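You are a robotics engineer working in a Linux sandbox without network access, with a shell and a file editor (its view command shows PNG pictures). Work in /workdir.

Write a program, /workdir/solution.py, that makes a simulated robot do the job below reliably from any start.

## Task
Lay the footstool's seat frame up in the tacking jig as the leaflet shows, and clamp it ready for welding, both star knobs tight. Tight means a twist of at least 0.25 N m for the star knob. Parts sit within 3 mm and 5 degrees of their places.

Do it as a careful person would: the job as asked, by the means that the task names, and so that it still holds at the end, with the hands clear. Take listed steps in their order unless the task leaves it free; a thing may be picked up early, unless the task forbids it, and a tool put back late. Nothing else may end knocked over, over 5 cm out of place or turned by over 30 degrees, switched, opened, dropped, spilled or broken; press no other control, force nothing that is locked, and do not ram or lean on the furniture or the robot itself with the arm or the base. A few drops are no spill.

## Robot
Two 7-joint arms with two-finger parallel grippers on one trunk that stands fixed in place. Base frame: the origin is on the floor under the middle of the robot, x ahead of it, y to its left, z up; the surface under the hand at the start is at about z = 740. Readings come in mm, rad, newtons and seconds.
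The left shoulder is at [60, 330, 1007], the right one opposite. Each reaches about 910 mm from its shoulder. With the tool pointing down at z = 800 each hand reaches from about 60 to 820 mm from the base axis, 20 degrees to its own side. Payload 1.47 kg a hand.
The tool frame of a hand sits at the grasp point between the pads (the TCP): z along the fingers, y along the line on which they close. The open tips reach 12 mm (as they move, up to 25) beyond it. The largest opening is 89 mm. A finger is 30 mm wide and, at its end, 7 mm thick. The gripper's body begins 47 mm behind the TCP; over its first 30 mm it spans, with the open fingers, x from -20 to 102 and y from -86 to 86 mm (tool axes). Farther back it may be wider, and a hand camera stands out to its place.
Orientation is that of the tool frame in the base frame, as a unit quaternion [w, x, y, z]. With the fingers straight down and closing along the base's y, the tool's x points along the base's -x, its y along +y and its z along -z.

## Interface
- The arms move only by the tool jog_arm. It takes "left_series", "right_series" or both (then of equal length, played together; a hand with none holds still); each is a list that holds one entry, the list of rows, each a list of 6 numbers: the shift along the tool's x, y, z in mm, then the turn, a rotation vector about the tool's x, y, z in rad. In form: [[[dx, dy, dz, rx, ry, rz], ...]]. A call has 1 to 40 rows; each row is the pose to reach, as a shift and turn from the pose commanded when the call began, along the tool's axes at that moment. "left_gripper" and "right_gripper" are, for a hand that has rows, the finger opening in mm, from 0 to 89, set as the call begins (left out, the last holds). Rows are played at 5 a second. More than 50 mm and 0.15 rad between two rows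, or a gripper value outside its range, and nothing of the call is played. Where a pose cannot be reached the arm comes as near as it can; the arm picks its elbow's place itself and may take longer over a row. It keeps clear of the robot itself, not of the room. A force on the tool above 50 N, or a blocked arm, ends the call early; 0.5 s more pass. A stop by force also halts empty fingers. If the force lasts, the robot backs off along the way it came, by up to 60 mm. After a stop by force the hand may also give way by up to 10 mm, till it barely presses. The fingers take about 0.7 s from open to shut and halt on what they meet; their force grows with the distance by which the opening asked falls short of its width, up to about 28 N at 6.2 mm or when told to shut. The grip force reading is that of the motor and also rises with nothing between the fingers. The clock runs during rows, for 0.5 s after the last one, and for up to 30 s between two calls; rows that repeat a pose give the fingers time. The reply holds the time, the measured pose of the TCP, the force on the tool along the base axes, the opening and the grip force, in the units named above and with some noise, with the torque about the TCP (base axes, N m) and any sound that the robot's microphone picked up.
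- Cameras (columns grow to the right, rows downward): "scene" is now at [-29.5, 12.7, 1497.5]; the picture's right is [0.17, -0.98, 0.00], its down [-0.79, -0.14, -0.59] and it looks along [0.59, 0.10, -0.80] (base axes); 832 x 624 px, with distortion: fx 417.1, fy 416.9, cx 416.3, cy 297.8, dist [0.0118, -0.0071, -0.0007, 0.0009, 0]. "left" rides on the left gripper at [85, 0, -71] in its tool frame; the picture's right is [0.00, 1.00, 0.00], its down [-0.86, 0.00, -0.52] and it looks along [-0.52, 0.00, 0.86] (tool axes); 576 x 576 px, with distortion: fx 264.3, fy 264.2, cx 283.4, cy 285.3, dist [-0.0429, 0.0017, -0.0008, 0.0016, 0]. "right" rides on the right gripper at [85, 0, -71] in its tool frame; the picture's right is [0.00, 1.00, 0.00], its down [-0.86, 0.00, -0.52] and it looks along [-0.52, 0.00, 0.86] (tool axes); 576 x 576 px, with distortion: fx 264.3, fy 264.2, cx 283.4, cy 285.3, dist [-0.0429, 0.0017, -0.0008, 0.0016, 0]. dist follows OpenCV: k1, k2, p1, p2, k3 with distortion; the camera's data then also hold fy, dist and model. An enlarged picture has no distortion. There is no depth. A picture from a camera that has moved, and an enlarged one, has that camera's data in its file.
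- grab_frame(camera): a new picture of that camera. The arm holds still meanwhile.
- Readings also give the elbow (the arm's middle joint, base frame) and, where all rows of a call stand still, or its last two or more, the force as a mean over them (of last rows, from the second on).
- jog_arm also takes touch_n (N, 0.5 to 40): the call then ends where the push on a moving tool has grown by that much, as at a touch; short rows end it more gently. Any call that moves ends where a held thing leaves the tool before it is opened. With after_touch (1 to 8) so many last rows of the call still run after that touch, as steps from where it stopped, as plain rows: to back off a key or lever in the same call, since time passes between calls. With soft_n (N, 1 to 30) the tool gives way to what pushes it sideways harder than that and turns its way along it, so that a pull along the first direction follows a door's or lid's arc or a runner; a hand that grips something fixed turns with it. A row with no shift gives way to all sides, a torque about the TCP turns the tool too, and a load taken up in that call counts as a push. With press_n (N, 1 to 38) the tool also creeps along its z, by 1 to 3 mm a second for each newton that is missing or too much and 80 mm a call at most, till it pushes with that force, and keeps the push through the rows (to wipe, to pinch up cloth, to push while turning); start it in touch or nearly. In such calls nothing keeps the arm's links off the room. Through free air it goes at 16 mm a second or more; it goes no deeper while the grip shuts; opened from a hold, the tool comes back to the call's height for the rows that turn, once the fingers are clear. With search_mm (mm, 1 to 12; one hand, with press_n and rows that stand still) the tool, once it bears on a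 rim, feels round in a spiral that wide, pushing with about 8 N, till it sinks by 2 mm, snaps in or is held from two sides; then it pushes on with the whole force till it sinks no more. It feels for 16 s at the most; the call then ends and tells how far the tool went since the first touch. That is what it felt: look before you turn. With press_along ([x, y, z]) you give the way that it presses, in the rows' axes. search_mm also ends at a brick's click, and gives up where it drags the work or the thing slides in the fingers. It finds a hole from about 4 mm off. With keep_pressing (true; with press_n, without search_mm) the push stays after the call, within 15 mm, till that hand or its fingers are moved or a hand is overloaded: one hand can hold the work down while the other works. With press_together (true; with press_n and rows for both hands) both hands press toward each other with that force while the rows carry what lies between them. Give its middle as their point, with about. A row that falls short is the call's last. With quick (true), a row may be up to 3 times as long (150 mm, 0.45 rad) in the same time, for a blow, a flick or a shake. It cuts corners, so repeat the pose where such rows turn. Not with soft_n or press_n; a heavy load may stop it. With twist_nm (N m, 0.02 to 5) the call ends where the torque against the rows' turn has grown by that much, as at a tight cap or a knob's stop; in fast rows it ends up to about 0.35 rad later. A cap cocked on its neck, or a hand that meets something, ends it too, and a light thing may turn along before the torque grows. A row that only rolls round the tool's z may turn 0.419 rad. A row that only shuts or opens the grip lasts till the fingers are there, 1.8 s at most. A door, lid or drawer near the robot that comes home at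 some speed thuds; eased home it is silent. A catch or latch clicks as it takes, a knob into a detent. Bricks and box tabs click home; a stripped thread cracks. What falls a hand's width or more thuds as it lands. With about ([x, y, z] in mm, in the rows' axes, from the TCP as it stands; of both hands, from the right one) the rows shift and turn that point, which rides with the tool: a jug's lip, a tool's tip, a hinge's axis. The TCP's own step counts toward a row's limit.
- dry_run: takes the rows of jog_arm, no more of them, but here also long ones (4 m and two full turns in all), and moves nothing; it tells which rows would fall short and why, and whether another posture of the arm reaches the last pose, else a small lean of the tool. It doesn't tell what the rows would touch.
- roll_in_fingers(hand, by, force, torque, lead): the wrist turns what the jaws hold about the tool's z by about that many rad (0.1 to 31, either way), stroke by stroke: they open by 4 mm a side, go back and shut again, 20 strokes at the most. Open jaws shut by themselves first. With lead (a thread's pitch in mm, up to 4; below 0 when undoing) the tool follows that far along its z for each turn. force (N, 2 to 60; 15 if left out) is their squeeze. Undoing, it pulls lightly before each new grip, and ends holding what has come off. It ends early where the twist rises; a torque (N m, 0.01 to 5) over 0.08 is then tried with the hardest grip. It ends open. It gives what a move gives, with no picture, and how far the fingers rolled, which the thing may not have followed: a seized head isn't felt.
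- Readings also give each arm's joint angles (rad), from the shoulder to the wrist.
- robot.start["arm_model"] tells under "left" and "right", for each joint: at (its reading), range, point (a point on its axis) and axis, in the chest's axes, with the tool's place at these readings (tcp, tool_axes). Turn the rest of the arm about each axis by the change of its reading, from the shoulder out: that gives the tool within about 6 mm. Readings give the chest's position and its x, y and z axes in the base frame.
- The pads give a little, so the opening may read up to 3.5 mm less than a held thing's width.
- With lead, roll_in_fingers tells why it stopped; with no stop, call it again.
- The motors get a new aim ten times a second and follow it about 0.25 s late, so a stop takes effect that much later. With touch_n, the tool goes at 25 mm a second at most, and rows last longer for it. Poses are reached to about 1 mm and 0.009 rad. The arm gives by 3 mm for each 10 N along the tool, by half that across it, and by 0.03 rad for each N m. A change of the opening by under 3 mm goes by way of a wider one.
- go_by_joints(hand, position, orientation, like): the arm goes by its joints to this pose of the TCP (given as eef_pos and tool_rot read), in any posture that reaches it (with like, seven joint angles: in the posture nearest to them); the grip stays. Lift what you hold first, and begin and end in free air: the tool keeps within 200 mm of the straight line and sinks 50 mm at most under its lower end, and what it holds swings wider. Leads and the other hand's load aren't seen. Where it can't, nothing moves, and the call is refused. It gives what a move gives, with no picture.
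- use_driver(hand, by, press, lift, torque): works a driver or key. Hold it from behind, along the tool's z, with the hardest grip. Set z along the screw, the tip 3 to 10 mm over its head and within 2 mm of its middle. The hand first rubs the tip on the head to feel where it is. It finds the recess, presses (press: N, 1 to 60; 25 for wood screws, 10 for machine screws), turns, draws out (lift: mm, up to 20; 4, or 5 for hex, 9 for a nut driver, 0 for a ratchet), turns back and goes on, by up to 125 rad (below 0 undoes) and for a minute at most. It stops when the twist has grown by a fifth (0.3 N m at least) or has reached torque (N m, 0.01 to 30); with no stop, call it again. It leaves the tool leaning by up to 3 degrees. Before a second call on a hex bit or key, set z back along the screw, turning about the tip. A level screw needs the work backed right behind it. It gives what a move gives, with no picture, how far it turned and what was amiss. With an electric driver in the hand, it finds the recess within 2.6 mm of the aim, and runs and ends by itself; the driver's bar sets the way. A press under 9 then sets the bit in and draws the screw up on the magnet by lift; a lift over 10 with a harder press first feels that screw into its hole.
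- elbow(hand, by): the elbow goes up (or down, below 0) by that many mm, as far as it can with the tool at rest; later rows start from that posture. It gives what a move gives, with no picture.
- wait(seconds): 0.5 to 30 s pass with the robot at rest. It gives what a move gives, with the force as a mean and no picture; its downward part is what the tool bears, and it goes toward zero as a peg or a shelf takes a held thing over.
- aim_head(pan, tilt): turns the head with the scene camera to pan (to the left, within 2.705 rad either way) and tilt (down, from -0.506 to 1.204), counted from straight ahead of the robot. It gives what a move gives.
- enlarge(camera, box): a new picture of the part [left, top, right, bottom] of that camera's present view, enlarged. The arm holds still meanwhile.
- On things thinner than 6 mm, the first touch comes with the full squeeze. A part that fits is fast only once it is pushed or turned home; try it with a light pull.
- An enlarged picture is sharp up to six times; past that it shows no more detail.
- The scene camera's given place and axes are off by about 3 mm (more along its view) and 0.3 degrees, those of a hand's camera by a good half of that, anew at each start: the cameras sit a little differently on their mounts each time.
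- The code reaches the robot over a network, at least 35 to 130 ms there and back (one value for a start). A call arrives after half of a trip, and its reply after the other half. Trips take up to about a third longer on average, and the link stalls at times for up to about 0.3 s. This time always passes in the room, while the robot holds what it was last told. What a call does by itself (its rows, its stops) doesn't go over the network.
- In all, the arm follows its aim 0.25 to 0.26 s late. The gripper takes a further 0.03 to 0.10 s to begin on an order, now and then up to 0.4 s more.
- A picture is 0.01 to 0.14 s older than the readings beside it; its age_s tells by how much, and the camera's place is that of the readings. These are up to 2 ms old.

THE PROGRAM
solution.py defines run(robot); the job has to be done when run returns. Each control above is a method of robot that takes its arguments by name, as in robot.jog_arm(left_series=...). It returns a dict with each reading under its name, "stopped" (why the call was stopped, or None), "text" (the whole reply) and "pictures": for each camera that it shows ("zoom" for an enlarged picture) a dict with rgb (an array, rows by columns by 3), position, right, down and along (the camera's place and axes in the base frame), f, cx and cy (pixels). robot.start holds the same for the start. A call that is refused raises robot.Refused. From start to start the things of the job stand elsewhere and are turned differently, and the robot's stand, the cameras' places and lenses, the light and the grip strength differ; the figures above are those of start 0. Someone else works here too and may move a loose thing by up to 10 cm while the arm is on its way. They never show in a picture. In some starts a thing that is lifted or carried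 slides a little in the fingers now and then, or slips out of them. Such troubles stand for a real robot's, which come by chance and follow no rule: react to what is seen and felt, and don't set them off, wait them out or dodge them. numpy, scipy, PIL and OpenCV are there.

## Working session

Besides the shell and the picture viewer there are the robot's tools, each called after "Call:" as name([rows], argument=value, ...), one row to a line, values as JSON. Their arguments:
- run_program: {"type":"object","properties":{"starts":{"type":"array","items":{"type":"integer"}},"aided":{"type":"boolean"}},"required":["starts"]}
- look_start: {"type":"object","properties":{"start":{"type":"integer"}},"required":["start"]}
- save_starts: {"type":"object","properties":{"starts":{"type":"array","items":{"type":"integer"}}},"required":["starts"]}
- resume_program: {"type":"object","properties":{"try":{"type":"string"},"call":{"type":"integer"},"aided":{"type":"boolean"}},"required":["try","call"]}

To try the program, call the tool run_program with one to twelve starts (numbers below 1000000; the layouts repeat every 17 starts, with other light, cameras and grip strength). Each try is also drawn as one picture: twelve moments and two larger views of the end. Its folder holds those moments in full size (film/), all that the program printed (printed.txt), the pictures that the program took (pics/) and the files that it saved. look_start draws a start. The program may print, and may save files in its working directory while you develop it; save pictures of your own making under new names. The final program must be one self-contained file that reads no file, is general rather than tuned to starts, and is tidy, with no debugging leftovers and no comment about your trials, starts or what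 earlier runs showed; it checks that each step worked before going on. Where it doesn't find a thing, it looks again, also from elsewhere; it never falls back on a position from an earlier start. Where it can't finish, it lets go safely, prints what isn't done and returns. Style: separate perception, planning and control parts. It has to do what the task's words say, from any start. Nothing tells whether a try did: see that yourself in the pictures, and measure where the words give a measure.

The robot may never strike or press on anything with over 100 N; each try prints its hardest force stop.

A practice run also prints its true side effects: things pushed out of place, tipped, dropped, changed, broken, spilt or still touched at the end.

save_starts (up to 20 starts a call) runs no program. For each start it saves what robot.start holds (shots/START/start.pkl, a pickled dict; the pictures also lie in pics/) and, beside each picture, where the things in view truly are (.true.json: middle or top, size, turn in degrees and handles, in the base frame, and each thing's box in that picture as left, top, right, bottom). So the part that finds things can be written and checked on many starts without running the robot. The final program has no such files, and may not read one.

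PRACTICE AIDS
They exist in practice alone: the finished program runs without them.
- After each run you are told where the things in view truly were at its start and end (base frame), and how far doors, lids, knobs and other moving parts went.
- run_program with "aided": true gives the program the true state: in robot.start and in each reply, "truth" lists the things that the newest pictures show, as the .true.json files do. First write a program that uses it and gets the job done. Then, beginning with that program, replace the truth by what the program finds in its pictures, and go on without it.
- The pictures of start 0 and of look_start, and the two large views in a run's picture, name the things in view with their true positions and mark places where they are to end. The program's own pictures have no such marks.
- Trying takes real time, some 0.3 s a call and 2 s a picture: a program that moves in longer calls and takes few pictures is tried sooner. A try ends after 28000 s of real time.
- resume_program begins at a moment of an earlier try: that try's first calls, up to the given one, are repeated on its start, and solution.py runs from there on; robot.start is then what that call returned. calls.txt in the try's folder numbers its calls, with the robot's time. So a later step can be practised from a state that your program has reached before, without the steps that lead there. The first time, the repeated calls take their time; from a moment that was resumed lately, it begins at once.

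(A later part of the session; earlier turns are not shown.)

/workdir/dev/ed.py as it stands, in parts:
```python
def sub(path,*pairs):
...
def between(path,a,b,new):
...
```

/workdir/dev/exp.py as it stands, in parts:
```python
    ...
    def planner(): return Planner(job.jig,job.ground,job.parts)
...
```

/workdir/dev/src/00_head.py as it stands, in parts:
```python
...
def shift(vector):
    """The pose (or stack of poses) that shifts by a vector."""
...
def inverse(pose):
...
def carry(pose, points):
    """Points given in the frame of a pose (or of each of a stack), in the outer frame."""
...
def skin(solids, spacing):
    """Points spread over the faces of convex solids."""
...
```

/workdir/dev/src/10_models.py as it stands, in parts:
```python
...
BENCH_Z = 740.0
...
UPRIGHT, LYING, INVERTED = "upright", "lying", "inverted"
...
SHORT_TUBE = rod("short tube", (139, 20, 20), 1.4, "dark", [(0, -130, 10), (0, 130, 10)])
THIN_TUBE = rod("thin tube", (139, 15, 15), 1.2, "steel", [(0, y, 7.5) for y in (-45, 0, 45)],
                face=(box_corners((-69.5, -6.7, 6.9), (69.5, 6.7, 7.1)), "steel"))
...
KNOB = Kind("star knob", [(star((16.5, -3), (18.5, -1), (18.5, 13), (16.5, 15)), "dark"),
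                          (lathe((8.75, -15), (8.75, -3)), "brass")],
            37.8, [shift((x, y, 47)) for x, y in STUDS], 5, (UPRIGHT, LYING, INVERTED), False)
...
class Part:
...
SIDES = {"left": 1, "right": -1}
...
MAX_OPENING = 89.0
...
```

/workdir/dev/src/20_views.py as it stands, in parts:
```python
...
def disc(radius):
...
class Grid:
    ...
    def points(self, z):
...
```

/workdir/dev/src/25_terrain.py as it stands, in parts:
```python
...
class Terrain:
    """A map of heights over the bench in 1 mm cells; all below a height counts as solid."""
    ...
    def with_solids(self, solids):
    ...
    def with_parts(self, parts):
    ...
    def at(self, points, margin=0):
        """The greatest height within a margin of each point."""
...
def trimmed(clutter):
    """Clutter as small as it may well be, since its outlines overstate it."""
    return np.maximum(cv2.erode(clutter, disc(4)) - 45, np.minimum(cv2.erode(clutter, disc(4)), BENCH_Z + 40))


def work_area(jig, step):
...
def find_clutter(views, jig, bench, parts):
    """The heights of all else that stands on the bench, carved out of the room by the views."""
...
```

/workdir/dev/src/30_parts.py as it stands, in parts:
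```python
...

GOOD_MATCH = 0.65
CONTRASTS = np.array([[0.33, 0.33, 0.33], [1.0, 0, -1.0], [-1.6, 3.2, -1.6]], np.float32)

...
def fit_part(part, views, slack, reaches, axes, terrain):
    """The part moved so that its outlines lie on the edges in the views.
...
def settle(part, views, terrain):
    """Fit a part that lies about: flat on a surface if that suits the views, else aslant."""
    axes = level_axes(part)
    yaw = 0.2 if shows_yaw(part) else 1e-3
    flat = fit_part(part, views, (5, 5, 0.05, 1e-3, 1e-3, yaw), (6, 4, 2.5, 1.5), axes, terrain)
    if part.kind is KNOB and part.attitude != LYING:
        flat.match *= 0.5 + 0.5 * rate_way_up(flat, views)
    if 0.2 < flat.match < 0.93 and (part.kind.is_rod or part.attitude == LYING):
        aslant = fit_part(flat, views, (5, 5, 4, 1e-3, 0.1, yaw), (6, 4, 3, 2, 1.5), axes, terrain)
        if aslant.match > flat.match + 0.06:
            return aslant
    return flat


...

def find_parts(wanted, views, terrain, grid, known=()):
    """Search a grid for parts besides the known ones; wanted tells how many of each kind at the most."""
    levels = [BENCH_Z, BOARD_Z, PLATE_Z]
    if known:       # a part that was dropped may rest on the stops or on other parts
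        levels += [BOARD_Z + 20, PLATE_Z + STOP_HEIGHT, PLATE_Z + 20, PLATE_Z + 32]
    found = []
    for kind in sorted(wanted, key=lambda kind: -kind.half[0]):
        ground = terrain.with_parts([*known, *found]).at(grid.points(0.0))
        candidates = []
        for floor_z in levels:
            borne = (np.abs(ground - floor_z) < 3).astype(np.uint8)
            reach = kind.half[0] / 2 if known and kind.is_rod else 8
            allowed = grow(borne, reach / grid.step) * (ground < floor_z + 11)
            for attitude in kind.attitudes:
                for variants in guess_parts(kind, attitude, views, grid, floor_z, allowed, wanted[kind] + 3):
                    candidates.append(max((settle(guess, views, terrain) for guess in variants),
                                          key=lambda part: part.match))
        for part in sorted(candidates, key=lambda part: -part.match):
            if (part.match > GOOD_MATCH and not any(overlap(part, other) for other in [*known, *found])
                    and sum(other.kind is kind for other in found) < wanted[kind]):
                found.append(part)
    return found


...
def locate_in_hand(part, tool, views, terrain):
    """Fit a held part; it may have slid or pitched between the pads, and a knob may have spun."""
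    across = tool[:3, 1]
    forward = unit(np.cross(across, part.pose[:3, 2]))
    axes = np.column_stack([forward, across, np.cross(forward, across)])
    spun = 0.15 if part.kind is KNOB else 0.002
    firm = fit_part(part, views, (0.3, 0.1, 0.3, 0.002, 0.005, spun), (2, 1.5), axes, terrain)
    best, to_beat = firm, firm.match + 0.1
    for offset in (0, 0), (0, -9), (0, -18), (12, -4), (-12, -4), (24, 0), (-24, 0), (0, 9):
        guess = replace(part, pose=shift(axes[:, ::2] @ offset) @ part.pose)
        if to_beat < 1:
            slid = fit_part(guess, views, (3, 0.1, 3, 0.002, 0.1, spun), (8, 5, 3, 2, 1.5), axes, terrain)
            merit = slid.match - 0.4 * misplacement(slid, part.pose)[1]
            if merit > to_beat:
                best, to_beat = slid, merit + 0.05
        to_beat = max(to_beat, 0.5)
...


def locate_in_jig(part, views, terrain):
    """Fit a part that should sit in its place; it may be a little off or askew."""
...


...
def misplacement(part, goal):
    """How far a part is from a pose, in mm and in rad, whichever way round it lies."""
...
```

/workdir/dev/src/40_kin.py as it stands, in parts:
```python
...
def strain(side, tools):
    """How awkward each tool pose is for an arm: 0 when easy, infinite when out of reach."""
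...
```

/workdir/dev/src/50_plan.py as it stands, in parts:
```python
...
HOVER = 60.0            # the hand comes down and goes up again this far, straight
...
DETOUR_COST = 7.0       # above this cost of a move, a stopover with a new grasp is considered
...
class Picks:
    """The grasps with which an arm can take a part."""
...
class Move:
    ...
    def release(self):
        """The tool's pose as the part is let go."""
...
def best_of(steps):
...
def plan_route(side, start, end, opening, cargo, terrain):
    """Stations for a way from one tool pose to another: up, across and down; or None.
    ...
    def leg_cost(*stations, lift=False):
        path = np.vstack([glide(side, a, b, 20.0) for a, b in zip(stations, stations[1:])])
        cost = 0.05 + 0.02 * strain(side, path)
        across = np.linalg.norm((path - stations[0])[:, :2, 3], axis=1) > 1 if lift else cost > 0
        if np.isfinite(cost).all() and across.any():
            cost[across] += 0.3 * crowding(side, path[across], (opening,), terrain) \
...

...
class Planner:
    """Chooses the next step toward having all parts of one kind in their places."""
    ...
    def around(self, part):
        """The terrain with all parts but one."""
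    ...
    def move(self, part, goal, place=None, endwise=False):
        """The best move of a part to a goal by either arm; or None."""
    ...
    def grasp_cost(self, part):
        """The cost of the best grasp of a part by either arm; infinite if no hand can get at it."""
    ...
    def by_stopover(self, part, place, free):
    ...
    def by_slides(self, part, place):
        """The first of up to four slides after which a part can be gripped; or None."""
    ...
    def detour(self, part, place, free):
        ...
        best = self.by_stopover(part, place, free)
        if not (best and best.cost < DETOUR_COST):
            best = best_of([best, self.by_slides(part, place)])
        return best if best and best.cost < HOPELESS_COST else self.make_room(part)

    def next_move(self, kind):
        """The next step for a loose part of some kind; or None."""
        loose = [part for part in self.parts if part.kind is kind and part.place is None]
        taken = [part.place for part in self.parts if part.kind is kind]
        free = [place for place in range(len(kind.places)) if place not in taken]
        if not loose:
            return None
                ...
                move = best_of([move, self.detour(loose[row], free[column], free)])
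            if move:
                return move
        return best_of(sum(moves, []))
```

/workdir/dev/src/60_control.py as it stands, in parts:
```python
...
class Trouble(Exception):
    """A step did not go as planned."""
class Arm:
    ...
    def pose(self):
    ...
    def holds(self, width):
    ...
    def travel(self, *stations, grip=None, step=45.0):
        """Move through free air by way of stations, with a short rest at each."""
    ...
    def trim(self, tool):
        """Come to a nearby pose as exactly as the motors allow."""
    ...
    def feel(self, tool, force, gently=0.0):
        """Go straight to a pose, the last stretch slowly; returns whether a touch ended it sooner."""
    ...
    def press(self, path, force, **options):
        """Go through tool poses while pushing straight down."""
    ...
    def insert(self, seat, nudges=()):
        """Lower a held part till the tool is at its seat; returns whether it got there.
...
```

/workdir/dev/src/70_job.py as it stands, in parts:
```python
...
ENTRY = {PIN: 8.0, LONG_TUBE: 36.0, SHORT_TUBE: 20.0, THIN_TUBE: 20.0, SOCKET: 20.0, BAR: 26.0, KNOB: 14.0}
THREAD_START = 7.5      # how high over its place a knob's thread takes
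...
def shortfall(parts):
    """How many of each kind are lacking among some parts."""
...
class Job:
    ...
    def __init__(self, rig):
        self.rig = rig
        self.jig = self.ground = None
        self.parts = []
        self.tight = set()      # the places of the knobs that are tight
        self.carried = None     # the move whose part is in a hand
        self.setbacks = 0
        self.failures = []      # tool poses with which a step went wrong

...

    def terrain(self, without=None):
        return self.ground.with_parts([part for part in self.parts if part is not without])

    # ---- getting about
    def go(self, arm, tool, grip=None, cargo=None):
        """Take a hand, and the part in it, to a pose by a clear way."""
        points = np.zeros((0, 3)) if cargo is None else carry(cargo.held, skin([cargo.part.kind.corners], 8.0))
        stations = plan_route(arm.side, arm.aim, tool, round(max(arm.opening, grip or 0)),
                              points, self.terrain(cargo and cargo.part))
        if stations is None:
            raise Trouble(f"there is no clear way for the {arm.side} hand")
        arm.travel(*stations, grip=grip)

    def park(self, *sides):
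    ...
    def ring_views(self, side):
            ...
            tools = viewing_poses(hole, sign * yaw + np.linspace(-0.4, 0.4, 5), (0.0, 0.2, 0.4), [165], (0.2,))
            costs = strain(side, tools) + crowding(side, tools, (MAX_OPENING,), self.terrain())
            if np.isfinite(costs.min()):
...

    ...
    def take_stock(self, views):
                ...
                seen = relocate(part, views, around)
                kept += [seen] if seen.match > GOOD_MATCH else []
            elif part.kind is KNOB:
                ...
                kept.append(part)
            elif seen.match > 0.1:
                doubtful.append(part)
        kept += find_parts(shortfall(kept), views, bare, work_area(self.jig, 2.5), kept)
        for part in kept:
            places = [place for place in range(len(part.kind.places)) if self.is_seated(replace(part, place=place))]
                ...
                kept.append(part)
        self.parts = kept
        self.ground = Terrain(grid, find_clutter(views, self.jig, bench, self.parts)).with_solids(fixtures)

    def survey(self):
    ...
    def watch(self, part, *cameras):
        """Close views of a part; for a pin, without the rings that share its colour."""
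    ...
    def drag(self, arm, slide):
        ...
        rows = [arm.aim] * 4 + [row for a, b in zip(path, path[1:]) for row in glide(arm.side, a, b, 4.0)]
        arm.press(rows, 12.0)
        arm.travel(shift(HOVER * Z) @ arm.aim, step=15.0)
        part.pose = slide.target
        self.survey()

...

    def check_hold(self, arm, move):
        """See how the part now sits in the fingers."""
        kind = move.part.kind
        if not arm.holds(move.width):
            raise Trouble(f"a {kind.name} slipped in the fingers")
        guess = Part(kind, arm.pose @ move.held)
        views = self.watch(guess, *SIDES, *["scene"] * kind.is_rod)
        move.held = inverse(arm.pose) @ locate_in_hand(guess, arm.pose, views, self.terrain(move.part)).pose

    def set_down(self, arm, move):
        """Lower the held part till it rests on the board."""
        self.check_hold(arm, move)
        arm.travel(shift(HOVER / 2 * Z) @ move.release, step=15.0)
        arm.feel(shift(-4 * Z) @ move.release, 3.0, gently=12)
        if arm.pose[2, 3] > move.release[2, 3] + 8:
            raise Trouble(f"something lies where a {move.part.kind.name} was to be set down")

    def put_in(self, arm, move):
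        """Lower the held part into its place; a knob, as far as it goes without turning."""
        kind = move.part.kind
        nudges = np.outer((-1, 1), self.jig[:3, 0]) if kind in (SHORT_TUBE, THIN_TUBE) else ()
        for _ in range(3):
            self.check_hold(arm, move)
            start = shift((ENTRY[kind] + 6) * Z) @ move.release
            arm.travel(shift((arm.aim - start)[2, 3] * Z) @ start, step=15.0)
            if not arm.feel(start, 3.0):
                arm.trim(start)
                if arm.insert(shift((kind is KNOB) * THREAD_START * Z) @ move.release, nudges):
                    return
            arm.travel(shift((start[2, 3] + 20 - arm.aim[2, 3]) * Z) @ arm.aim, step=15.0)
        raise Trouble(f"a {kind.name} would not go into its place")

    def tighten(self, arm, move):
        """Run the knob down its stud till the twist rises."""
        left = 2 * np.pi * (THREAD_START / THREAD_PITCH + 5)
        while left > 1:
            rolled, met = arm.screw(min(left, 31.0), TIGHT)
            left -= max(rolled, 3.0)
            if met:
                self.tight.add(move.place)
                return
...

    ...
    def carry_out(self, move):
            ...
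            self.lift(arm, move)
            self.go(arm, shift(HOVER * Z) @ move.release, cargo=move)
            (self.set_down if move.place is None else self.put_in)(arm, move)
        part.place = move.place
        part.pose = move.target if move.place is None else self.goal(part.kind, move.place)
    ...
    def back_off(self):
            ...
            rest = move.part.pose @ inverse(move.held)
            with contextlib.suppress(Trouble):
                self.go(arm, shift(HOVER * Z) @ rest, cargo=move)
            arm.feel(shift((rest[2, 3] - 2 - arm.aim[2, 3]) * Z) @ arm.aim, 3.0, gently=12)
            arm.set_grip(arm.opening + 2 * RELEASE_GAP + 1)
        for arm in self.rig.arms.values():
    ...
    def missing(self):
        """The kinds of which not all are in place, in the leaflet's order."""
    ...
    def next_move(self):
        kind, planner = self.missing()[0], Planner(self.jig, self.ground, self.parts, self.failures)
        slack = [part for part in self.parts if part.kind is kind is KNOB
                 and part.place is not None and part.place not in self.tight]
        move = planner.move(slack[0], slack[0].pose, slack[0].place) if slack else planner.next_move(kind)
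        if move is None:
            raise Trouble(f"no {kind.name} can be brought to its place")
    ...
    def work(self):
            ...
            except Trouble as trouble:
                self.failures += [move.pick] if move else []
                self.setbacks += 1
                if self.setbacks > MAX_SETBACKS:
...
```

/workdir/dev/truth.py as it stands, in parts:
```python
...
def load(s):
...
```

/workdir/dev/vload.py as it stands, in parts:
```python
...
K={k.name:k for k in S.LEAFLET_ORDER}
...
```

View /tmp/a.png

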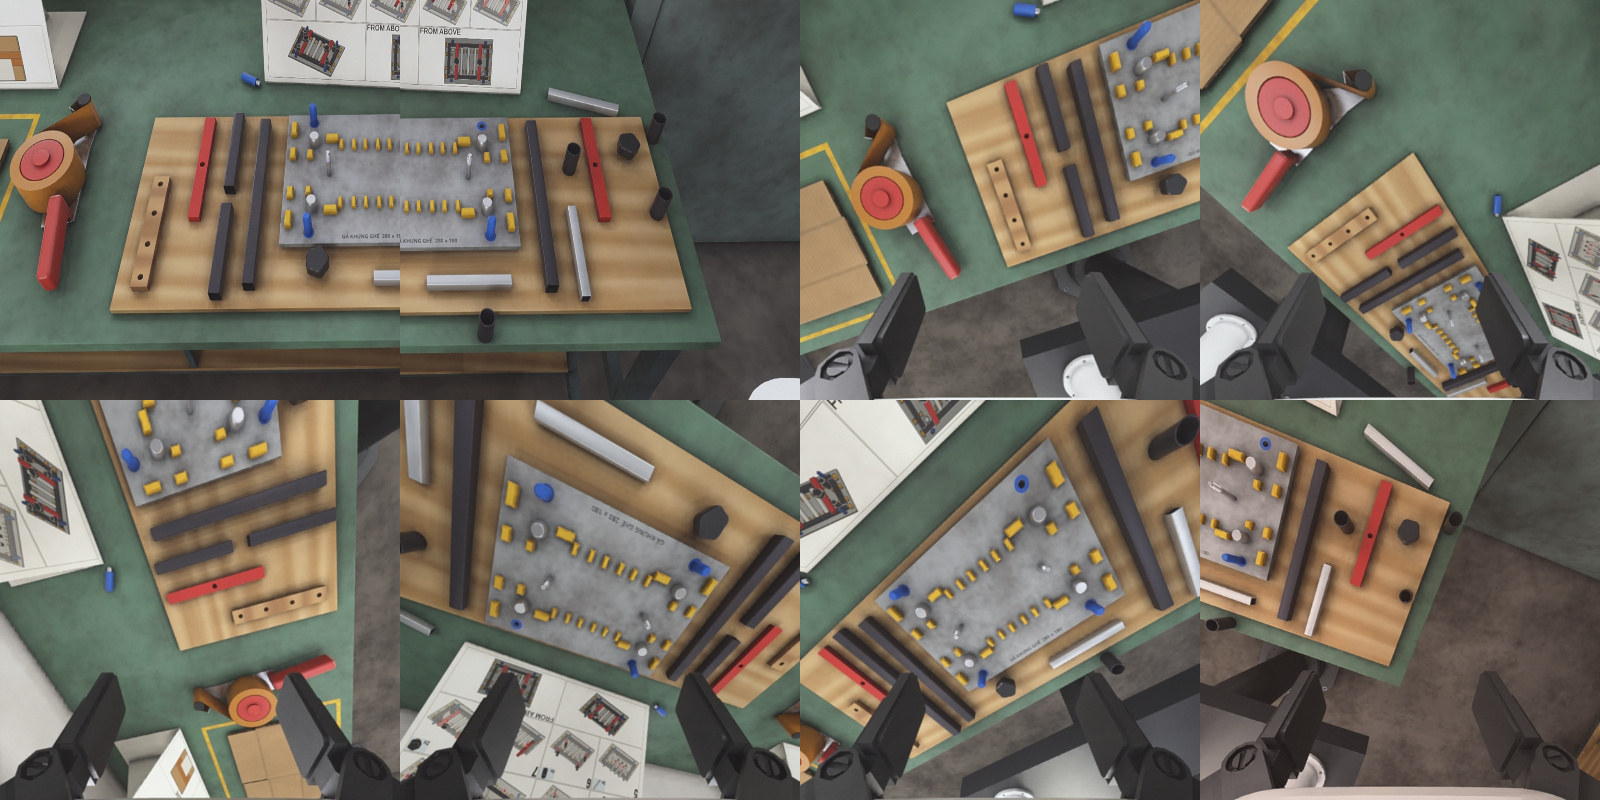

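```bash
cd /workdir/dev; cat t10.py all10.sh; cat t24.py; grep -h " hand m" ../runs/017*/log.txt | awk '{print $4}' | sort | uniq -c | head -30;  grep -h " seat m" ../runs/017*/log.txt | awk '{print $4}' | sort | uniq -c | head -12; grep -h " loose m" ../runs/017*/log.txt | awk '{print $4}' | sort | uniq -c | head -22
```

```text
from load import *
import truth,time,cv2
def run(s,verbose=False):
    jig,wide,close,first=survey(s)
    t0=time.time()
    bench=S.find_bench(wide,jig)
    g=S.work_area(jig,1.0)
    ter=S.Terrain(g,np.zeros(g.shape,np.float32)).with_solids([bench]+[S.carry(jig,x) for x in S.JIG_SOLIDS])
    cands=found=S.find_parts({k:len(k.places) for k in S.LEAFLET_ORDER},wide,ter,S.work_area(jig,2.5))
    T=truth.load(s); errs=[]; used=set(); msg=''
    for t in T:
        c=[p for p in found if p.kind.name in t['name']]
        p=min(c,key=lambda p:np.linalg.norm(p.middle-t['centre'])) if c else None
        e=p.middle-t['centre'] if p else np.full(3,99)
        if np.abs(e).max()>1.5: msg+=f"\n   BAD {t['name']} {t['centre']} t{t['tilt']} {e.round(1)}"
        else: errs.append(e); used.add(id(p))
    rest=[f"{p.kind.name[-4:]}{'L' if p.attitude!="upright" else ''} {p.middle.round().astype(int)} {p.match:.2f}" for p in found if id(p) not in used]
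    rej=[p for p in cands if not any(S.overlap(p,q) and q.kind is p.kind and q.attitude==p.attitude for q in found)]
    w=min(found,key=lambda p:p.match)
    print(s,len(found),f'{time.time()-t0:.0f}s n{len(cands)} std',np.std(errs,0).round(2),f'worst {w.kind.name} {w.match:.2f} thin {[round(p.match,2) for p in found if p.kind is S.THIN_TUBE]} d {max(min(np.linalg.norm(p.middle-q[1][:3,3]) for q in pickle.load(open(f"/workdir/data/old/parts{s}.pkl","rb"))) for p in found):.1f}',msg,flush=True)
    pickle.dump([(p.kind.name,p.pose,p.match) for p in found],open(f'/workdir/data/parts{s}.pkl','wb'))
    return (bench[:,:2]-jig[:2,3]).round()
if __name__=='__main__':
  for s in map(int,sys.argv[1:]): b=run(s)
export OMP_NUM_THREADS=1 OPENBLAS_NUM_THREADS=1; (python3 $1 0 1 2 3 4 5 6 7 8 > a.txt 2>&1 &  python3 $1 9 10 11 12 13 14 15 16 > b.txt 2>&1; wait); cat a.txt b.txt
from vload import *
import glob,time
np.set_printoptions(precision=1,suppress=True)
n=0;t0=time.time();ms={}
for f in sorted(glob.glob(sys.argv[1])):
    d=vload(f); jig=d['jig']; V=d['views']; k=K[d['kind']]
    g=S.work_area(jig,1.0)
    guess=S.Part(k,d['guess'])
    ter=S.Terrain(g,np.zeros(g.shape,np.float32)).with_solids([S.carry(jig,x) for x in S.JIG_SOLIDS]).with_parts([p for p in d['parts'] if p.place is not None])
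    r=S.locate_in_hand(guess,d['tool'],V,ter); n+=1
    dd=(r.middle-guess.middle)@d['tool'][:3,:3]; ms.setdefault(k.name,[]).append(r.match)
    if np.abs(dd).max()>1.5 or r.match<0.5: print(f[14:],k.name,round(r.match,2),dd,np.degrees(S.rotation_vector(r.pose@S.inverse(guess.pose))@d['tool'][:3,:3]),'old',(d['fit'][:3,3]-guess.middle)@d['tool'][:3,:3])
print(n,round(time.time()-t0),{k:(round(min(v),2),round(float(np.median(v)),2)) for k,v in ms.items()})
      1 m-0.79
      1 m0.28
      1 m0.36
      1 m0.54
      1 m0.55
      3 m0.61
      3 m0.62
      3 m0.66
      2 m0.68
      5 m0.69
      4 m0.71
      4 m0.72
      1 m0.73
      4 m0.75
      2 m0.76
      2 m0.77
      1 m0.78
      1 m0.79
      1 m0.80
      3 m0.81
      1 m0.82
      5 m0.83
      4 m0.84
      7 m0.85
      4 m0.86
      7 m0.87
      5 m0.88
      4 m0.89
      4 m0.90
      6 m0.91
      1 m-0.25
      1 m0.35
      1 m0.46
      1 m0.50
      2 m0.51
      1 m0.52
      2 m0.53
      1 m0.55
      1 m0.56
      1 m0.57
      2 m0.58
      2 m0.59
      1 m0.00
      1 m0.34
      1 m0.51
      1 m0.54
      2 m0.62
      1 m0.65
      2 m0.67
      2 m0.68
      1 m0.69
      1 m0.71
      2 m0.73
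      1 m0.75
      1 m0.76
      1 m0.78
      2 m0.79
      5 m0.80
      2 m0.82
      2 m0.83
      3 m0.84
      3 m0.86
      4 m0.88
      2 m0.89
```

```bash
cd /workdir/dev; cat > /tmp/e.py <<'EOF'
import sys; sys.path.insert(0,'/workdir/dev')
from ed import *
# ---- perception
sub('src/30_parts.py',
'''    if 0.2 < flat.match < 0.93 and (part.kind.is_rod or part.attitude == LYING):
''','''    propped = np.ptp(terrain.at(carry(flat.pose, skin([part.kind.corners], 8.0)), 3)) > 3
    if 0.2 < flat.match < 0.93 and propped and (part.kind.is_rod or part.attitude == LYING):
''',
'flat on a surface if that suits the views, else aslant.','flat on a surface, or aslant if something props it up and that suits the views.',
'''def find_parts(wanted, views, terrain, grid, known=()):''','''def find_parts(wanted, views, bare, grid, known=(), least_match=GOOD_MATCH):''',
'''        ground = terrain.with_parts([*known, *found]).at(grid.points(0.0))
''','''        terrain = bare.with_parts([*known, *found])
        ground = terrain.at(grid.points(0.0))
''',
'if (part.match > GOOD_MATCH and not any','if (part.match > least_match and not any')
between('src/30_parts.py','    best, to_beat = firm, firm.match + 0.1','def locate_in_jig','''    offsets = [(0, 0), (0, -9), (0, -18), (12, -4), (-12, -4), (24, 0), (-24, 0), (0, 9)]
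    if part.kind.is_rod and firm.match < 0.6:
        offsets += [(sign * along, 0) for along in range(36, 110, 12) for sign in (1, -1)]
    best, to_beat = firm, firm.match + 0.1
    for offset in offsets:
        guess = replace(part, pose=shift(axes[:, ::2] @ offset) @ part.pose)
        if to_beat < 1:
            slid = fit_part(guess, views, (3, 0.1, 3, 0.002, 0.1, spun), (8, 5, 3, 2, 1.5), axes, terrain)
            merit = slid.match - np.dot((0.002, 0.4), misplacement(slid, part.pose))
            if merit > to_beat:
                best, to_beat = slid, merit + 0.05
        to_beat = max(to_beat, 0.45)
    return best


''')
sub('src/25_terrain.py','''    return np.maximum(cv2.erode(clutter, disc(4)) - 45, np.minimum(cv2.erode(clutter, disc(4)), BENCH_Z + 40))
''','''    core = cv2.erode(clutter, disc(4))
    return np.maximum(core - 45, np.minimum(core, BENCH_Z + 40))
''')
# ---- planning
sub('src/50_plan.py','''        cost = 0.05 + 0.02 * strain(side, path)
''','''        cost = 0.05 + 0.02 * strain(side, path)
        cost[np.isinf(cost) & (np.abs(path - start) < (0.3, 0.3, 0.3, 50)).all((1, 2))] = 2.0    # it got there
''',
'''    def next_move(self, kind):
        """The next step for a loose part of some kind; or None."""
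        loose = [part for part in self.parts if part.kind is kind and part.place is None]
        taken = [part.place for part in self.parts if part.kind is kind]
        free = [place for place in range(len(kind.places)) if place not in taken]
''','''    def free_places(self, kind):
        taken = [part.place for part in self.parts if part.kind is kind]
        return [place for place in range(len(kind.places)) if place not in taken]

    def carry_on(self, move):
        """A move that goes on from a hold which has changed: to the same goal, else to a stopover; or None."""
        part, free = move.part, self.free_places(move.part.kind)
        for side, endwise in itertools.product(SIDES, (False, True)):
            count = int(side == move.side and not endwise)
            self._picks[side, part, endwise] = Picks((part.pose @ inverse(move.held))[None][:count],
                                                     np.full(count, move.opening), np.zeros(count), move.width)
        goal = move.target if move.place is None else self.jig @ part.kind.places[move.place]
        return self.move(part, goal, move.place) or self.by_stopover(part, free[0], free)

    def next_move(self, kind):
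        """The next step for a loose part of some kind; or None."""
        loose = [part for part in self.parts if part.kind is kind and part.place is None]
        free = self.free_places(kind)
''',
'''        if not (best and best.cost < DETOUR_COST):
            best = best_of([best, self.by_slides(part, place)])
''','''        if not (best and best.cost < DETOUR_COST):
            slide = self.by_slides(part, place)
            if slide and slide.cost < DETOUR_COST + 3 + self.grasp_cost(part):
                best = best_of([best, slide])
''')
# ---- job
sub('src/70_job.py',
'''        self.jig = self.ground = None
''','''        self.jig = None
        self.grounds = []       # the bench without the parts: with generous, and with scant outlines
''',
'''        self.setbacks = 0
''','''        self.suspect = None     # the part with which the last step went wrong
        self.setbacks = 0
''',
'''    def terrain(self, without=None):
        return self.ground.with_parts([part for part in self.parts if part is not without])
''','''    def terrain(self, without=None, scant=True):
        return self.grounds[scant].with_parts([part for part in self.parts if part is not without])

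    def plan(self, ask):
        """What a planner answers that keeps well clear of the clutter; else, one that goes nearer."""
        answers = (ask(Planner(self.jig, ground, self.parts, self.failures)) for ground in self.grounds)
        return next(filter(None, answers), None)
''',
'''        stations = plan_route(arm.side, arm.aim, tool, round(max(arm.opening, grip or 0)),
                              points, self.terrain(cargo and cargo.part))
        if stations is None:
            raise Trouble(f"there is no clear way for the {arm.side} hand")
        arm.travel(*stations, grip=grip)
''','''        opening = round(max(arm.opening, grip or 0))
        stations = self.plan(lambda planner: plan_route(arm.side, arm.aim, tool, opening, points,
                                                        planner.around(cargo and cargo.part)))
        if stations is None:
            raise Trouble(f"there is no clear way for the {arm.side} hand")
        arm.travel(*stations, grip=grip)
''',
'(MAX_OPENING,), self.terrain())','(MAX_OPENING,), self.terrain(scant=False))',
'kept += [seen] if seen.match > GOOD_MATCH else []','kept += [seen] if seen.match > GOOD_MATCH and part is not self.suspect else []',
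'elif seen.match > 0.1:','elif seen.match > 0.1 and part is not self.suspect:',
'''        kept += find_parts(shortfall(kept), views, bare, work_area(self.jig, 2.5), kept)
''','''        kept += find_parts(shortfall(kept), views, bare, work_area(self.jig, 2.5), kept,
                           FAIR_MATCH if self.parts else GOOD_MATCH)
''',
'''        self.parts = kept
        self.ground = Terrain(grid, find_clutter(views, self.jig, bench, self.parts)).with_solids(fixtures)
''','''        self.parts, self.suspect = kept, None
        clutter = find_clutter(views, self.jig, bench, self.parts)
        self.grounds = [Terrain(grid, heights).with_solids(fixtures) for heights in (clutter, trimmed(clutter))]
''',
'arm.press(rows, 12.0)\n','arm.press(rows, 12.0 if part.kind.is_rod else 5.0)\n        arm.travel(shift(4 * Z) @ arm.aim, step=2.0)\n',
'''        kind, planner = self.missing()[0], Planner(self.jig, self.ground, self.parts, self.failures)
''','''        kind = self.missing()[0]
''',
'''        move = planner.move(slack[0], slack[0].pose, slack[0].place) if slack else planner.next_move(kind)
''','''        move = self.plan(lambda planner: planner.move(slack[0], slack[0].pose, slack[0].place) if slack
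                         else planner.next_move(kind))
''',
'''            self.go(arm, shift(HOVER * Z) @ move.release, cargo=move)
            (self.set_down if move.place is None else self.put_in)(arm, move)
''','''            self.deliver(arm, move)
''',
'''                arm.travel(shift(HOVER * Z) @ arm.aim, step=15.0)

    # ---- the whole''','''                with contextlib.suppress(Trouble):
                    arm.travel(shift(HOVER * Z) @ arm.aim, step=15.0)

    # ---- the whole''',
'''                self.failures += [move.pick] if move else []
''','''                if move:
                    self.failures.append(move.pick)
                    self.suspect = move.part
''')
between('src/70_job.py','    def check_hold(','    def tighten(','''    def check_hold(self, arm, move):
        """See how the part now sits in the fingers; returns whether that is much as it was."""
        kind = move.part.kind
        if not arm.holds(move.width):
            raise Trouble(f"a {kind.name} slipped in the fingers")
        guess = Part(kind, arm.pose @ move.held)
        views = self.watch(guess, *SIDES, *["scene"] * kind.is_rod)
        seen = locate_in_hand(guess, arm.pose, views, self.terrain(move.part))
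        if seen.match < 0.15:
            raise Trouble(f"a {kind.name} does not show in the fingers")
        move.held = inverse(arm.pose) @ seen.pose
        offset, angle = misplacement(seen, guess.pose)
        return offset < 3.0 and angle < 0.05

    def set_down(self, arm, move):
        """Lower the held part till it rests on the board."""
        arm.travel(shift(HOVER / 2 * Z) @ move.release, step=15.0)
        arm.feel(shift(-4 * Z) @ move.release, 3.0, gently=12)
        if arm.pose[2, 3] > move.release[2, 3] + 8:
            raise Trouble(f"something lies where a {move.part.kind.name} was to be set down")

    def put_in(self, arm, move):
        """Lower the held part into its place, a knob as far as it goes unturned; returns whether it went in."""
        kind = move.part.kind
        nudges = np.outer((-1, 1), self.jig[:3, 0]) if kind in (SHORT_TUBE, THIN_TUBE) else ()
        start = shift((ENTRY[kind] + 6) * Z) @ move.release
        arm.travel(shift((arm.aim - start)[2, 3] * Z) @ start, step=15.0)
        if not arm.feel(start, 3.0):
            arm.trim(start)
            if arm.insert(shift((kind is KNOB) * THREAD_START * Z) @ move.release, nudges):
                return True
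        arm.travel(shift((start[2, 3] + 20 - arm.aim[2, 3]) * Z) @ arm.aim, step=15.0)
        return False

    def deliver(self, arm, move):
        """Take the held part to where it goes, by how it is seen to sit in the fingers."""
        for _ in range(5):
            self.go(arm, shift(HOVER * Z) @ move.release, cargo=move)
            if not self.check_hold(arm, move):
                onward = self.plan(lambda planner: planner.carry_on(move))
                if onward is None:
                    break
                move.target, move.place = onward.target, onward.place
            elif move.place is None:
                return self.set_down(arm, move)
            elif self.put_in(arm, move):
                return
        raise Trouble(f"a {move.part.kind.name} would not go into its place")

''')
sub('src/30_parts.py','GOOD_MATCH = 0.65\n','GOOD_MATCH, FAIR_MATCH = 0.65, 0.45\n')
EOF
python3 /tmp/e.py; bash build.sh; grep -n "\.ground\b" *.py src/*.py | head; (time bash all10.sh t10.py) 2>&1 | cut -c1-150; python3 t24.py '/workdir/runs/01[47]*/v*hand.pkl'
```

```text
exp.py:6:    def planner(): return Planner(job.jig,job.ground,job.parts)
src/50_plan.py:266:        self.jig, self.ground, self.parts = jig, ground, parts
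src/50_plan.py:273:            self._terrains[part] = self.ground.with_parts(
src/50_plan.py:453:            return np.isfinite(Planner(self.jig, self.ground, [*rest, *added]).grasp_cost(part))
0 19 8s n19 std [0.24 0.28 0.21] worst short tube 0.84 thin [1.0, 0.99, 0.92] d 0.5 
1 19 9s n19 std [0.34 0.29 0.34] worst star knob 0.81 thin [1.0, 1.0, 1.0] d 0.4 
2 19 9s n19 std [0.38 0.37 0.34] worst leg socket 0.85 thin [0.99, 0.98, 0.98] d 0.5 
3 19 9s n19 std [0.61 0.32 0.38] worst star knob 0.87 thin [1.0, 0.99, 0.99] d 0.5 
4 19 9s n19 std [0.54 0.47 0.18] worst leg socket 0.84 thin [1.0, 1.0, 0.97] d 1.0 
   BAD thin tube [223.0, -387.0, 747.0] t0 [-0.1  1.5  0.5]
5 19 9s n19 std [0.15 0.18 0.26] worst leg socket 0.92 thin [1.0, 1.0, 0.98] d 0.3 
6 19 8s n19 std [0.6  0.24 0.2 ] worst leg socket 0.74 thin [1.0, 0.99, 0.99] d 0.4 
7 19 8s n19 std [0.21 0.22 0.3 ] worst leg socket 0.81 thin [1.0, 1.0, 0.95] d 0.4 
8 19 8s n19 std [0.45 0.32 0.21] worst star knob 0.88 thin [1.0, 1.0, 1.0] d 0.6 
9 19 9s n19 std [0.29 0.32 0.21] worst star knob 0.90 thin [1.0, 0.99, 0.95] d 0.8 
10 19 9s n19 std [0.13 0.2  0.21] worst leg socket 0.83 thin [1.0, 1.0, 0.99] d 0.9 
11 19 9s n19 std [0.36 0.28 0.19] worst star knob 0.79 thin [1.0, 1.0, 0.99] d 0.4 
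12 19 9s n19 std [0.21 0.18 0.23] worst leg socket 0.87 thin [1.0, 0.99, 0.99] d 0.2 
13 19 9s n19 std [0.2  0.35 0.21] worst leg socket 0.89 thin [1.0, 1.0, 0.99] d 0.9 
14 19 9s n19 std [0.33 0.31 0.22] worst leg socket 0.87 thin [1.0, 1.0, 0.99] d 0.4 
15 19 8s n19 std [0.3  0.2  0.21] worst short tube 0.82 thin [1.0, 1.0, 1.0] d 0.5 
16 19 9s n19 std [0.42 0.21 0.22] worst leg socket 0.92 thin [1.0, 1.0, 1.0] d 0.5 

real	1m18.583s
user	2m28.164s
sys	0m1.176s
014_start20/v504_hand.pkl star knob 0.9 [ 1.3  0.3 -3.1] [-0.  -0.1  0.1] old [ 1.3  0.3 -3.1]
014_start21/v091_hand.pkl stop pin 0.87 [ 3.7 -0.1 13.5] [ 0.  0. -0.] old [ 2.4 -0.   5.4]
014_start21/v101_hand.pkl stop pin 0.86 [1.4 0.  2.1] [-0.   2.8  0. ] old [1.5 0.  2. ]
014_start25/v528_hand.pkl clamp bar 1.0 [-0.7  0.3  3.4] [ 0.  -1.4  0. ] old [-0.7  0.3  3.4]
017_start37/v087_hand.pkl stop pin 0.36 [0.2 0.1 0.3] [-0.   0.1  0. ] old [0.2 0.1 0.3]
017_start37/v146_hand.pkl long tube 0.92 [-56.6   0.    0.1] [ 0.  -0.2  0. ] old [-18.7  -0.    0.3]
017_start37/v238_hand.pkl short tube 0.84 [ 0.5 -0.  -1.6] [ 0.  -0.4 -0. ] old [ 0.5 -0.  -1.6]
017_start37/v349_hand.pkl leg socket 0.95 [ 2.9 -0.1  0.4] [ 0.  16.1 -0. ] old [ 2.9 -0.1  0.4]
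017_start37/v407_hand.pkl long tube 0.81 [-3.9 -0.8  2.8] [-0.2 -0.8 -0.1] old [-3.9 -0.8  2.8]
017_start38/v130_hand.pkl stop pin 0.28 [ 0.3 -0.   0.3] [ 0.  0. -0.] old [ 0.3 -0.   0.3]
017_start38/v234_hand.pkl thin tube 0.89 [0.5 0.1 2.4] [-0.   1.4 -0.1] old [0.5 0.1 2.4]
017_start38/v483_hand.pkl clamp bar 0.99 [ 0.3 -0.1  1.9] [ 0.   1.  -0.1] old [ 0.3 -0.1  1.9]
017_start42/v162_hand.pkl stop pin 0.49 [-0.3 -0.1  0.3] [-0. -0. -0.] old [-0.3 -0.1  0.4]
017_start44/v391_hand.pkl star knob 0.95 [ 0.8 -0.1 -1.6] [-22.7   1.1   2. ] old [ 0.8 -0.1 -1.6]
017_start47/v577_hand.pkl clamp bar -0.79 [0.3 0.  0.5] [0. 0. 0.] old [0.3 0.  0.5]
221 21 {'stop pin': (0.28, 0.73), 'long tube': (0.81, 0.97), 'short tube': (0.67, 0.86), 'thin tube': (0.67, 0.88), 'leg socket': (0.62, 0.87), 'clamp bar': (-0.79, 1.0), 'star knob': (0.51, 0.85)}
```

```bash
cd /workdir/runs; grep -n -B6 -A12 "^\[577" 017_start47/log.txt | cut -c1-170; python3 -c "
import cv2,numpy as np
ims=[cv2.imread(f) for f in ('017_start47/d577_hand.jpg','017_start38/d130_hand.jpg','017_start37/d087_hand.jpg')]
ims=[np.pad(i,((0,0),(0,1200-i.shape[1]),(0,0))) for i in ims]
cv2.imwrite('/tmp/a.png',np.vstack(ims))"
```

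```text
135-[532 1073]   loose m1.00 d [-0.1, 0.2, 0.0] deg [0.0, -0.0, -0.0]
136-[536 1081]   feel True err [0.1, -0.7, 2.2] 2N
137-[564 1147] STOCK 19 placed 16 jig [690.1, -59.72, 765.93] real 1414
138-[564 1147] MOVE clamp bar upright [911.0, -398.0, 746.0] > None right c10.0 lean 60/60 open 30.0
139-[567 1159]   loose m1.00 d [0.5, 0.4, -0.0] deg [-0.0, 0.0, 0.0]
140-[572 1167]   grip 19.9 28.0 F [-0.8, 0.1, 1.0]
141:[577 1177]   hand m-0.79 d [0.3, 0.0, 0.5] deg [0.0, 0.0, 0.0]
142-[579 1182]   feel True err [-0.8, 0.7, 4.2] 3N
143-[583 1185]   loose m0.97 d [-1.3, 1.0, -0.1] deg [0.0, 0.0, -0.5]
144-[583 1185] MOVE clamp bar upright [599.0, 141.0, 756.0] > 1 left c1.1 lean 0/0 open 30.0
145-[586 1200]   loose m0.98 d [0.0, 0.0, -0.0] deg [0.0, -0.0, 0.0]
146-[591 1208]   grip 19.9 27.9 F [0.0, 0.1, 1.0]
147-[596 1212]   hand m0.98 d [0.1, 0.5, -0.5] deg [0.0, 0.0, 0.1]
148-[601 1224]   feel True err [0.8, 0.2, 2.0] 4N
149-[605 1226]   seat m0.97 d [0.8, -0.8, 0.0] deg [-0.6, 0.0, -0.2]
150-[605 1226] MOVE star knob upright [674.0, -380.0, 765.0] > 0 right c0.3 lean 0/0 open 48.0
151-[608 1238]   loose m0.90 d [0.3, -0.9, 0.0] deg [0.0, 0.0, -0.3]
152-[612 1245]   grip 38.5 27.8 F [-0.1, -0.5, 0.3]
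153-[616 1250]   hand m0.97 d [-0.2, -0.1, -0.3] deg [0.0, -0.1, 0.3]
```

View /tmp/a.png

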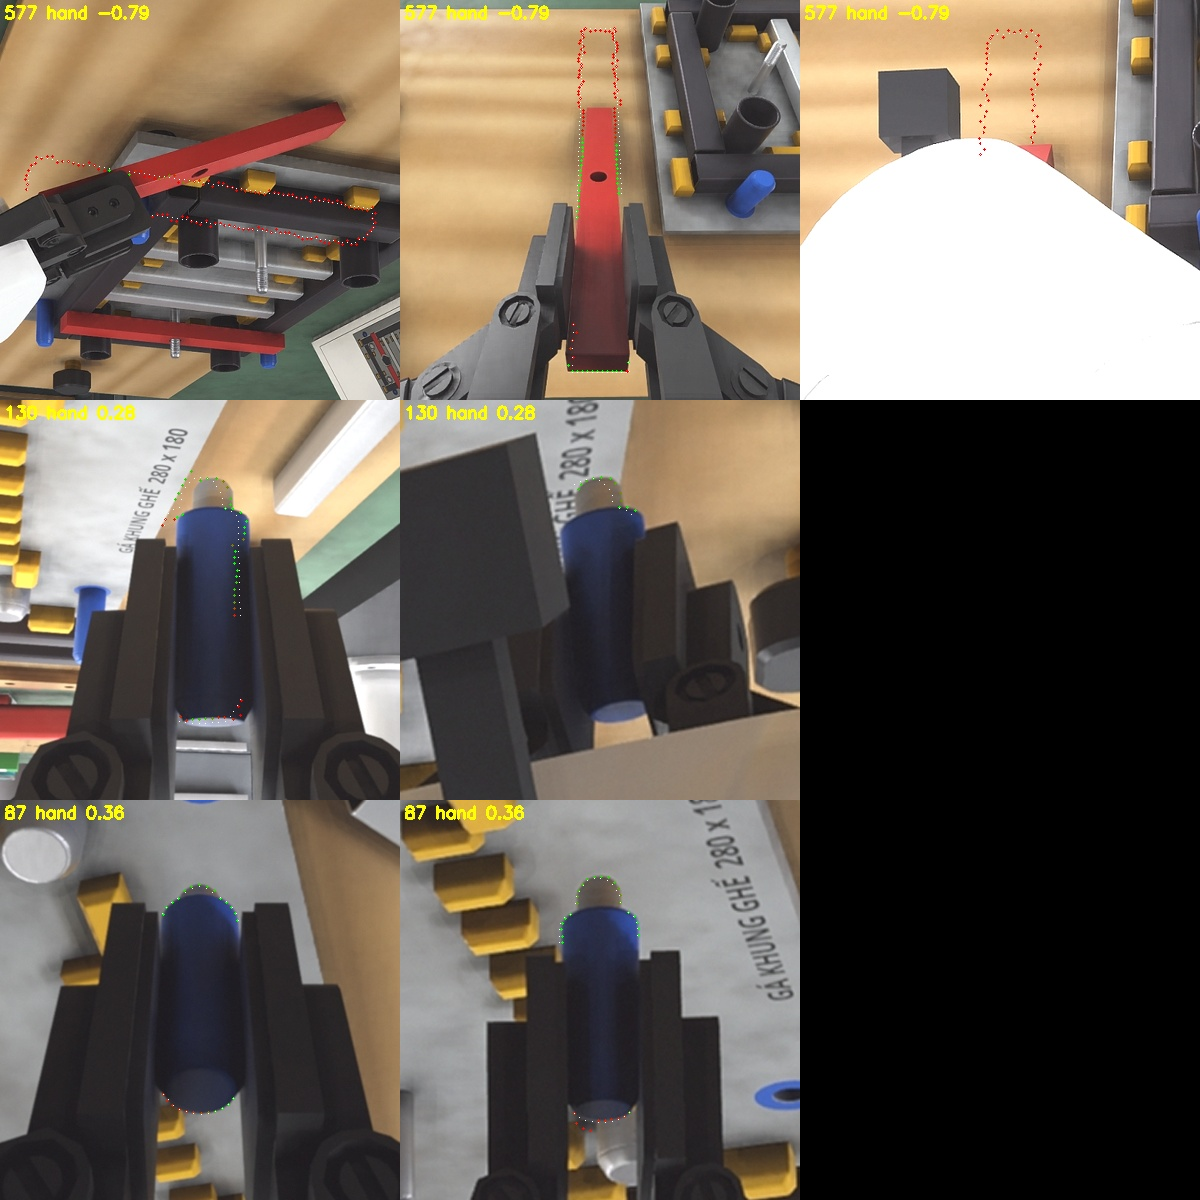

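```bash
cd /workdir/dev; grep -n -B8 -A6 "^\[130" ../runs/017_start38/log.txt | cut -c1-170; cat > /tmp/t.py <<'EOF'
import sys; sys.path.insert(0,'/workdir/dev')
from vload import *
import glob,pickle
np.set_printoptions(precision=2,suppress=True)
R=[]
for f in sorted(glob.glob('/workdir/runs/017*/v*hand.pkl')):
    d=pickle.load(open(f,'rb')); h=S.inverse(d['tool'])@d['guess']; k=K[d['kind']]
    ax=h[:3,0] if k.is_rod else h[:3,2]
    R.append((h[1,3],np.degrees(np.arcsin(ax[1]))))
    if abs(h[1,3])>0.6 or 0.6<abs(R[-1][1])<60: print(f[14:],k.name,h[:3,3],ax)
print(np.std([r for r in R if abs(r[1])<60],0))
EOF
python3 /tmp/t.py
```

```text
18-[114 233]   feel True err [-0.2, -1.3, 9.0] 4N
19-[115 235]   feel True err [-0.1, -0.5, 9.0] 9N
20-[116 253]   SEARCH [536.6, 92.2, 801.2] [0.8, -0.4, -0.6] 
21-[117 254]   feel False err [0.2, -0.5, 0.0] 3N
22-[121 257]   seat m1.00 d [0.2, 0.1, -0.3] deg [0.0, -0.1, 0.0]
23-[121 257] MOVE stop pin upright [207.0, 423.0, 762.0] > 0 left c1.5 lean 30/30 open 24.0
24-[123 264]   loose m0.96 d [0.2, -0.6, 0.0] deg [0.0, -0.0, 0.0]
25-[126 270]   grip 14.0 21.2 F [0.1, -0.3, 0.0]
26:[130 277]   hand m0.28 d [0.3, -0.0, 0.3] deg [0.0, 0.0, -0.0]
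27-[134 284]   feel True err [-0.4, -0.6, 8.8] 4N
28-[135 286]   feel True err [0.0, -0.1, 8.8] 9N
29-[136 292]   SEARCH [345.1, -126.2, 800.7] [2.9, 1.7, -8.0] it sank and bears again, or is held from two sides; the commanded pose
30-[137 293]   feel False err [1.1, 0.2, 0.0] 3N
31-[141 296]   seat m1.00 d [-0.5, -1.8, 0.7] deg [0.1, -0.2, -0.0]
32-[141 296] MOVE long tube upright [552.0, -370.0, 760.0] > 1 right c0.8 lean 0/0 open 30.0
017_start35/v105_hand.pkl stop pin [ 2.26  0.94 22.93] [-0.35 -0.   -0.94]
017_start35/v127_hand.pkl stop pin [ 3.84 -0.84 22.46] [-0.5   0.   -0.87]
017_start35/v147_hand.pkl stop pin [ 3.63  0.6  31.17] [ 0.7  -0.01 -0.71]
017_start35/v233_hand.pkl short tube [-0.24 -1.52 17.17] [ 1.  0. -0.]
017_start35/v255_hand.pkl thin tube [ 0.15  1.35 20.7 ] [-1. -0.  0.]
017_start35/v329_hand.pkl leg socket [-1.2  -1.14 26.12] [-0. -0. -1.]
017_start35/v372_hand.pkl leg socket [-0.67  0.69 26.12] [ 0. -0. -1.]
017_start35/v394_hand.pkl leg socket [-2.75 -0.89 31.19] [ 0.17  0.   -0.99]
017_start35/v416_hand.pkl clamp bar [-13.48  -0.85  26.85] [ 0.99  0.01 -0.17]
017_start35/v515_hand.pkl star knob [-0.36 -0.85 23.11] [-0.01  0.   -1.  ]
017_start36/v112_hand.pkl stop pin [-1.35  0.65 22.32] [ 0.18  0.   -0.98]
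017_start36/v407_hand.pkl clamp bar [-1.09 -0.98 21.17] [1.   0.   0.01]
017_start36/v446_hand.pkl star knob [-0.76  0.73 15.91] [-0. -0. -1.]
017_start37/v407_hand.pkl long tube [36.57  0.95  9.95] [-0.87 -0.    0.5 ]
017_start37/v511_hand.pkl clamp bar [-0.21 -0.91 19.42] [ 1.   -0.    0.01]
017_start37/v528_hand.pkl star knob [ 0.67 -1.   19.49] [ 0.    0.01 -1.  ]
017_start38/v109_hand.pkl stop pin [ 4.31  0.88 22.53] [-0.5  -0.   -0.87]
017_start38/v130_hand.pkl stop pin [ 4.12 -1.76 21.77] [-0.5  -0.   -0.86]
017_start38/v213_hand.pkl short tube [ 0.62 -0.67 23.62] [-1.  0.  0.]
017_start38/v393_hand.pkl leg socket [ 0.26 -0.76 27.12] [ 0.  0. -1.]
017_start38/v641_hand.pkl clamp bar [18.04  0.61 22.61] [ 1. -0.  0.]
017_start38/v661_hand.pkl star knob [-0.77  1.32 15.89] [ 0.  0. -1.]
017_start38/v683_hand.pkl star knob [-0.88  0.6  15.13] [-0.  0. -1.]
017_start44/v082_hand.pkl stop pin [-1.21  0.67 22.83] [ 0.17 -0.   -0.98]
017_start44/v101_hand.pkl stop pin [ 3.88 -0.62 23.04] [-0.5   0.   -0.87]
017_start44/v176_hand.pkl short tube [ 1.28  0.98 22.05] [ 1.   -0.   -0.01]
017_start44/v227_hand.pkl thin tube [14.37 -0.78 19.01] [1. 0. 0.]
017_start44/v434_hand.pkl star knob [-6.06 -0.73 25.83] [ 0.5   0.   -0.87]
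017_start44/v448_hand.pkl star knob [-0.04  0.69 15.34] [-0. -0. -1.]
017_start47/v089_hand.pkl stop pin [ 2.22  0.75 23.55] [-0.34  0.   -0.94]
017_start47/v110_hand.pkl stop pin [-3.36  1.03 21.83] [ 0.5  -0.   -0.87]
017_start47/v133_hand.pkl stop pin [ 7.8   0.9  27.01] [ 0.42 -0.   -0.91]
017_start47/v155_hand.pkl long tube [28.49 -1.05 26.5 ] [1. 0. 0.]
017_start47/v198_hand.pkl short tube [-1.36 -1.21 17.91] [ 0.99 -0.    0.17]
017_start47/v227_hand.pkl short tube [-2.96 -0.72 19.74] [0.94 0.   0.35]
017_start47/v255_hand.pkl thin tube [13.73 -2.14 19.53] [-1.   -0.01 -0.  ]
017_start47/v274_hand.pkl thin tube [ 5.85 -1.49 28.29] [-0.94  0.   -0.34]
017_start47/v371_hand.pkl leg socket [-0.73 -2.19 26.62] [ 0. -0. -1.]
017_start47/v414_hand.pkl leg socket [-6.39  0.93 29.64] [ 0.35 -0.   -0.94]
017_start47/v596_hand.pkl clamp bar [18.45 -1.2  21.76] [ 1.   -0.    0.01]
[0.63 0.19]
```

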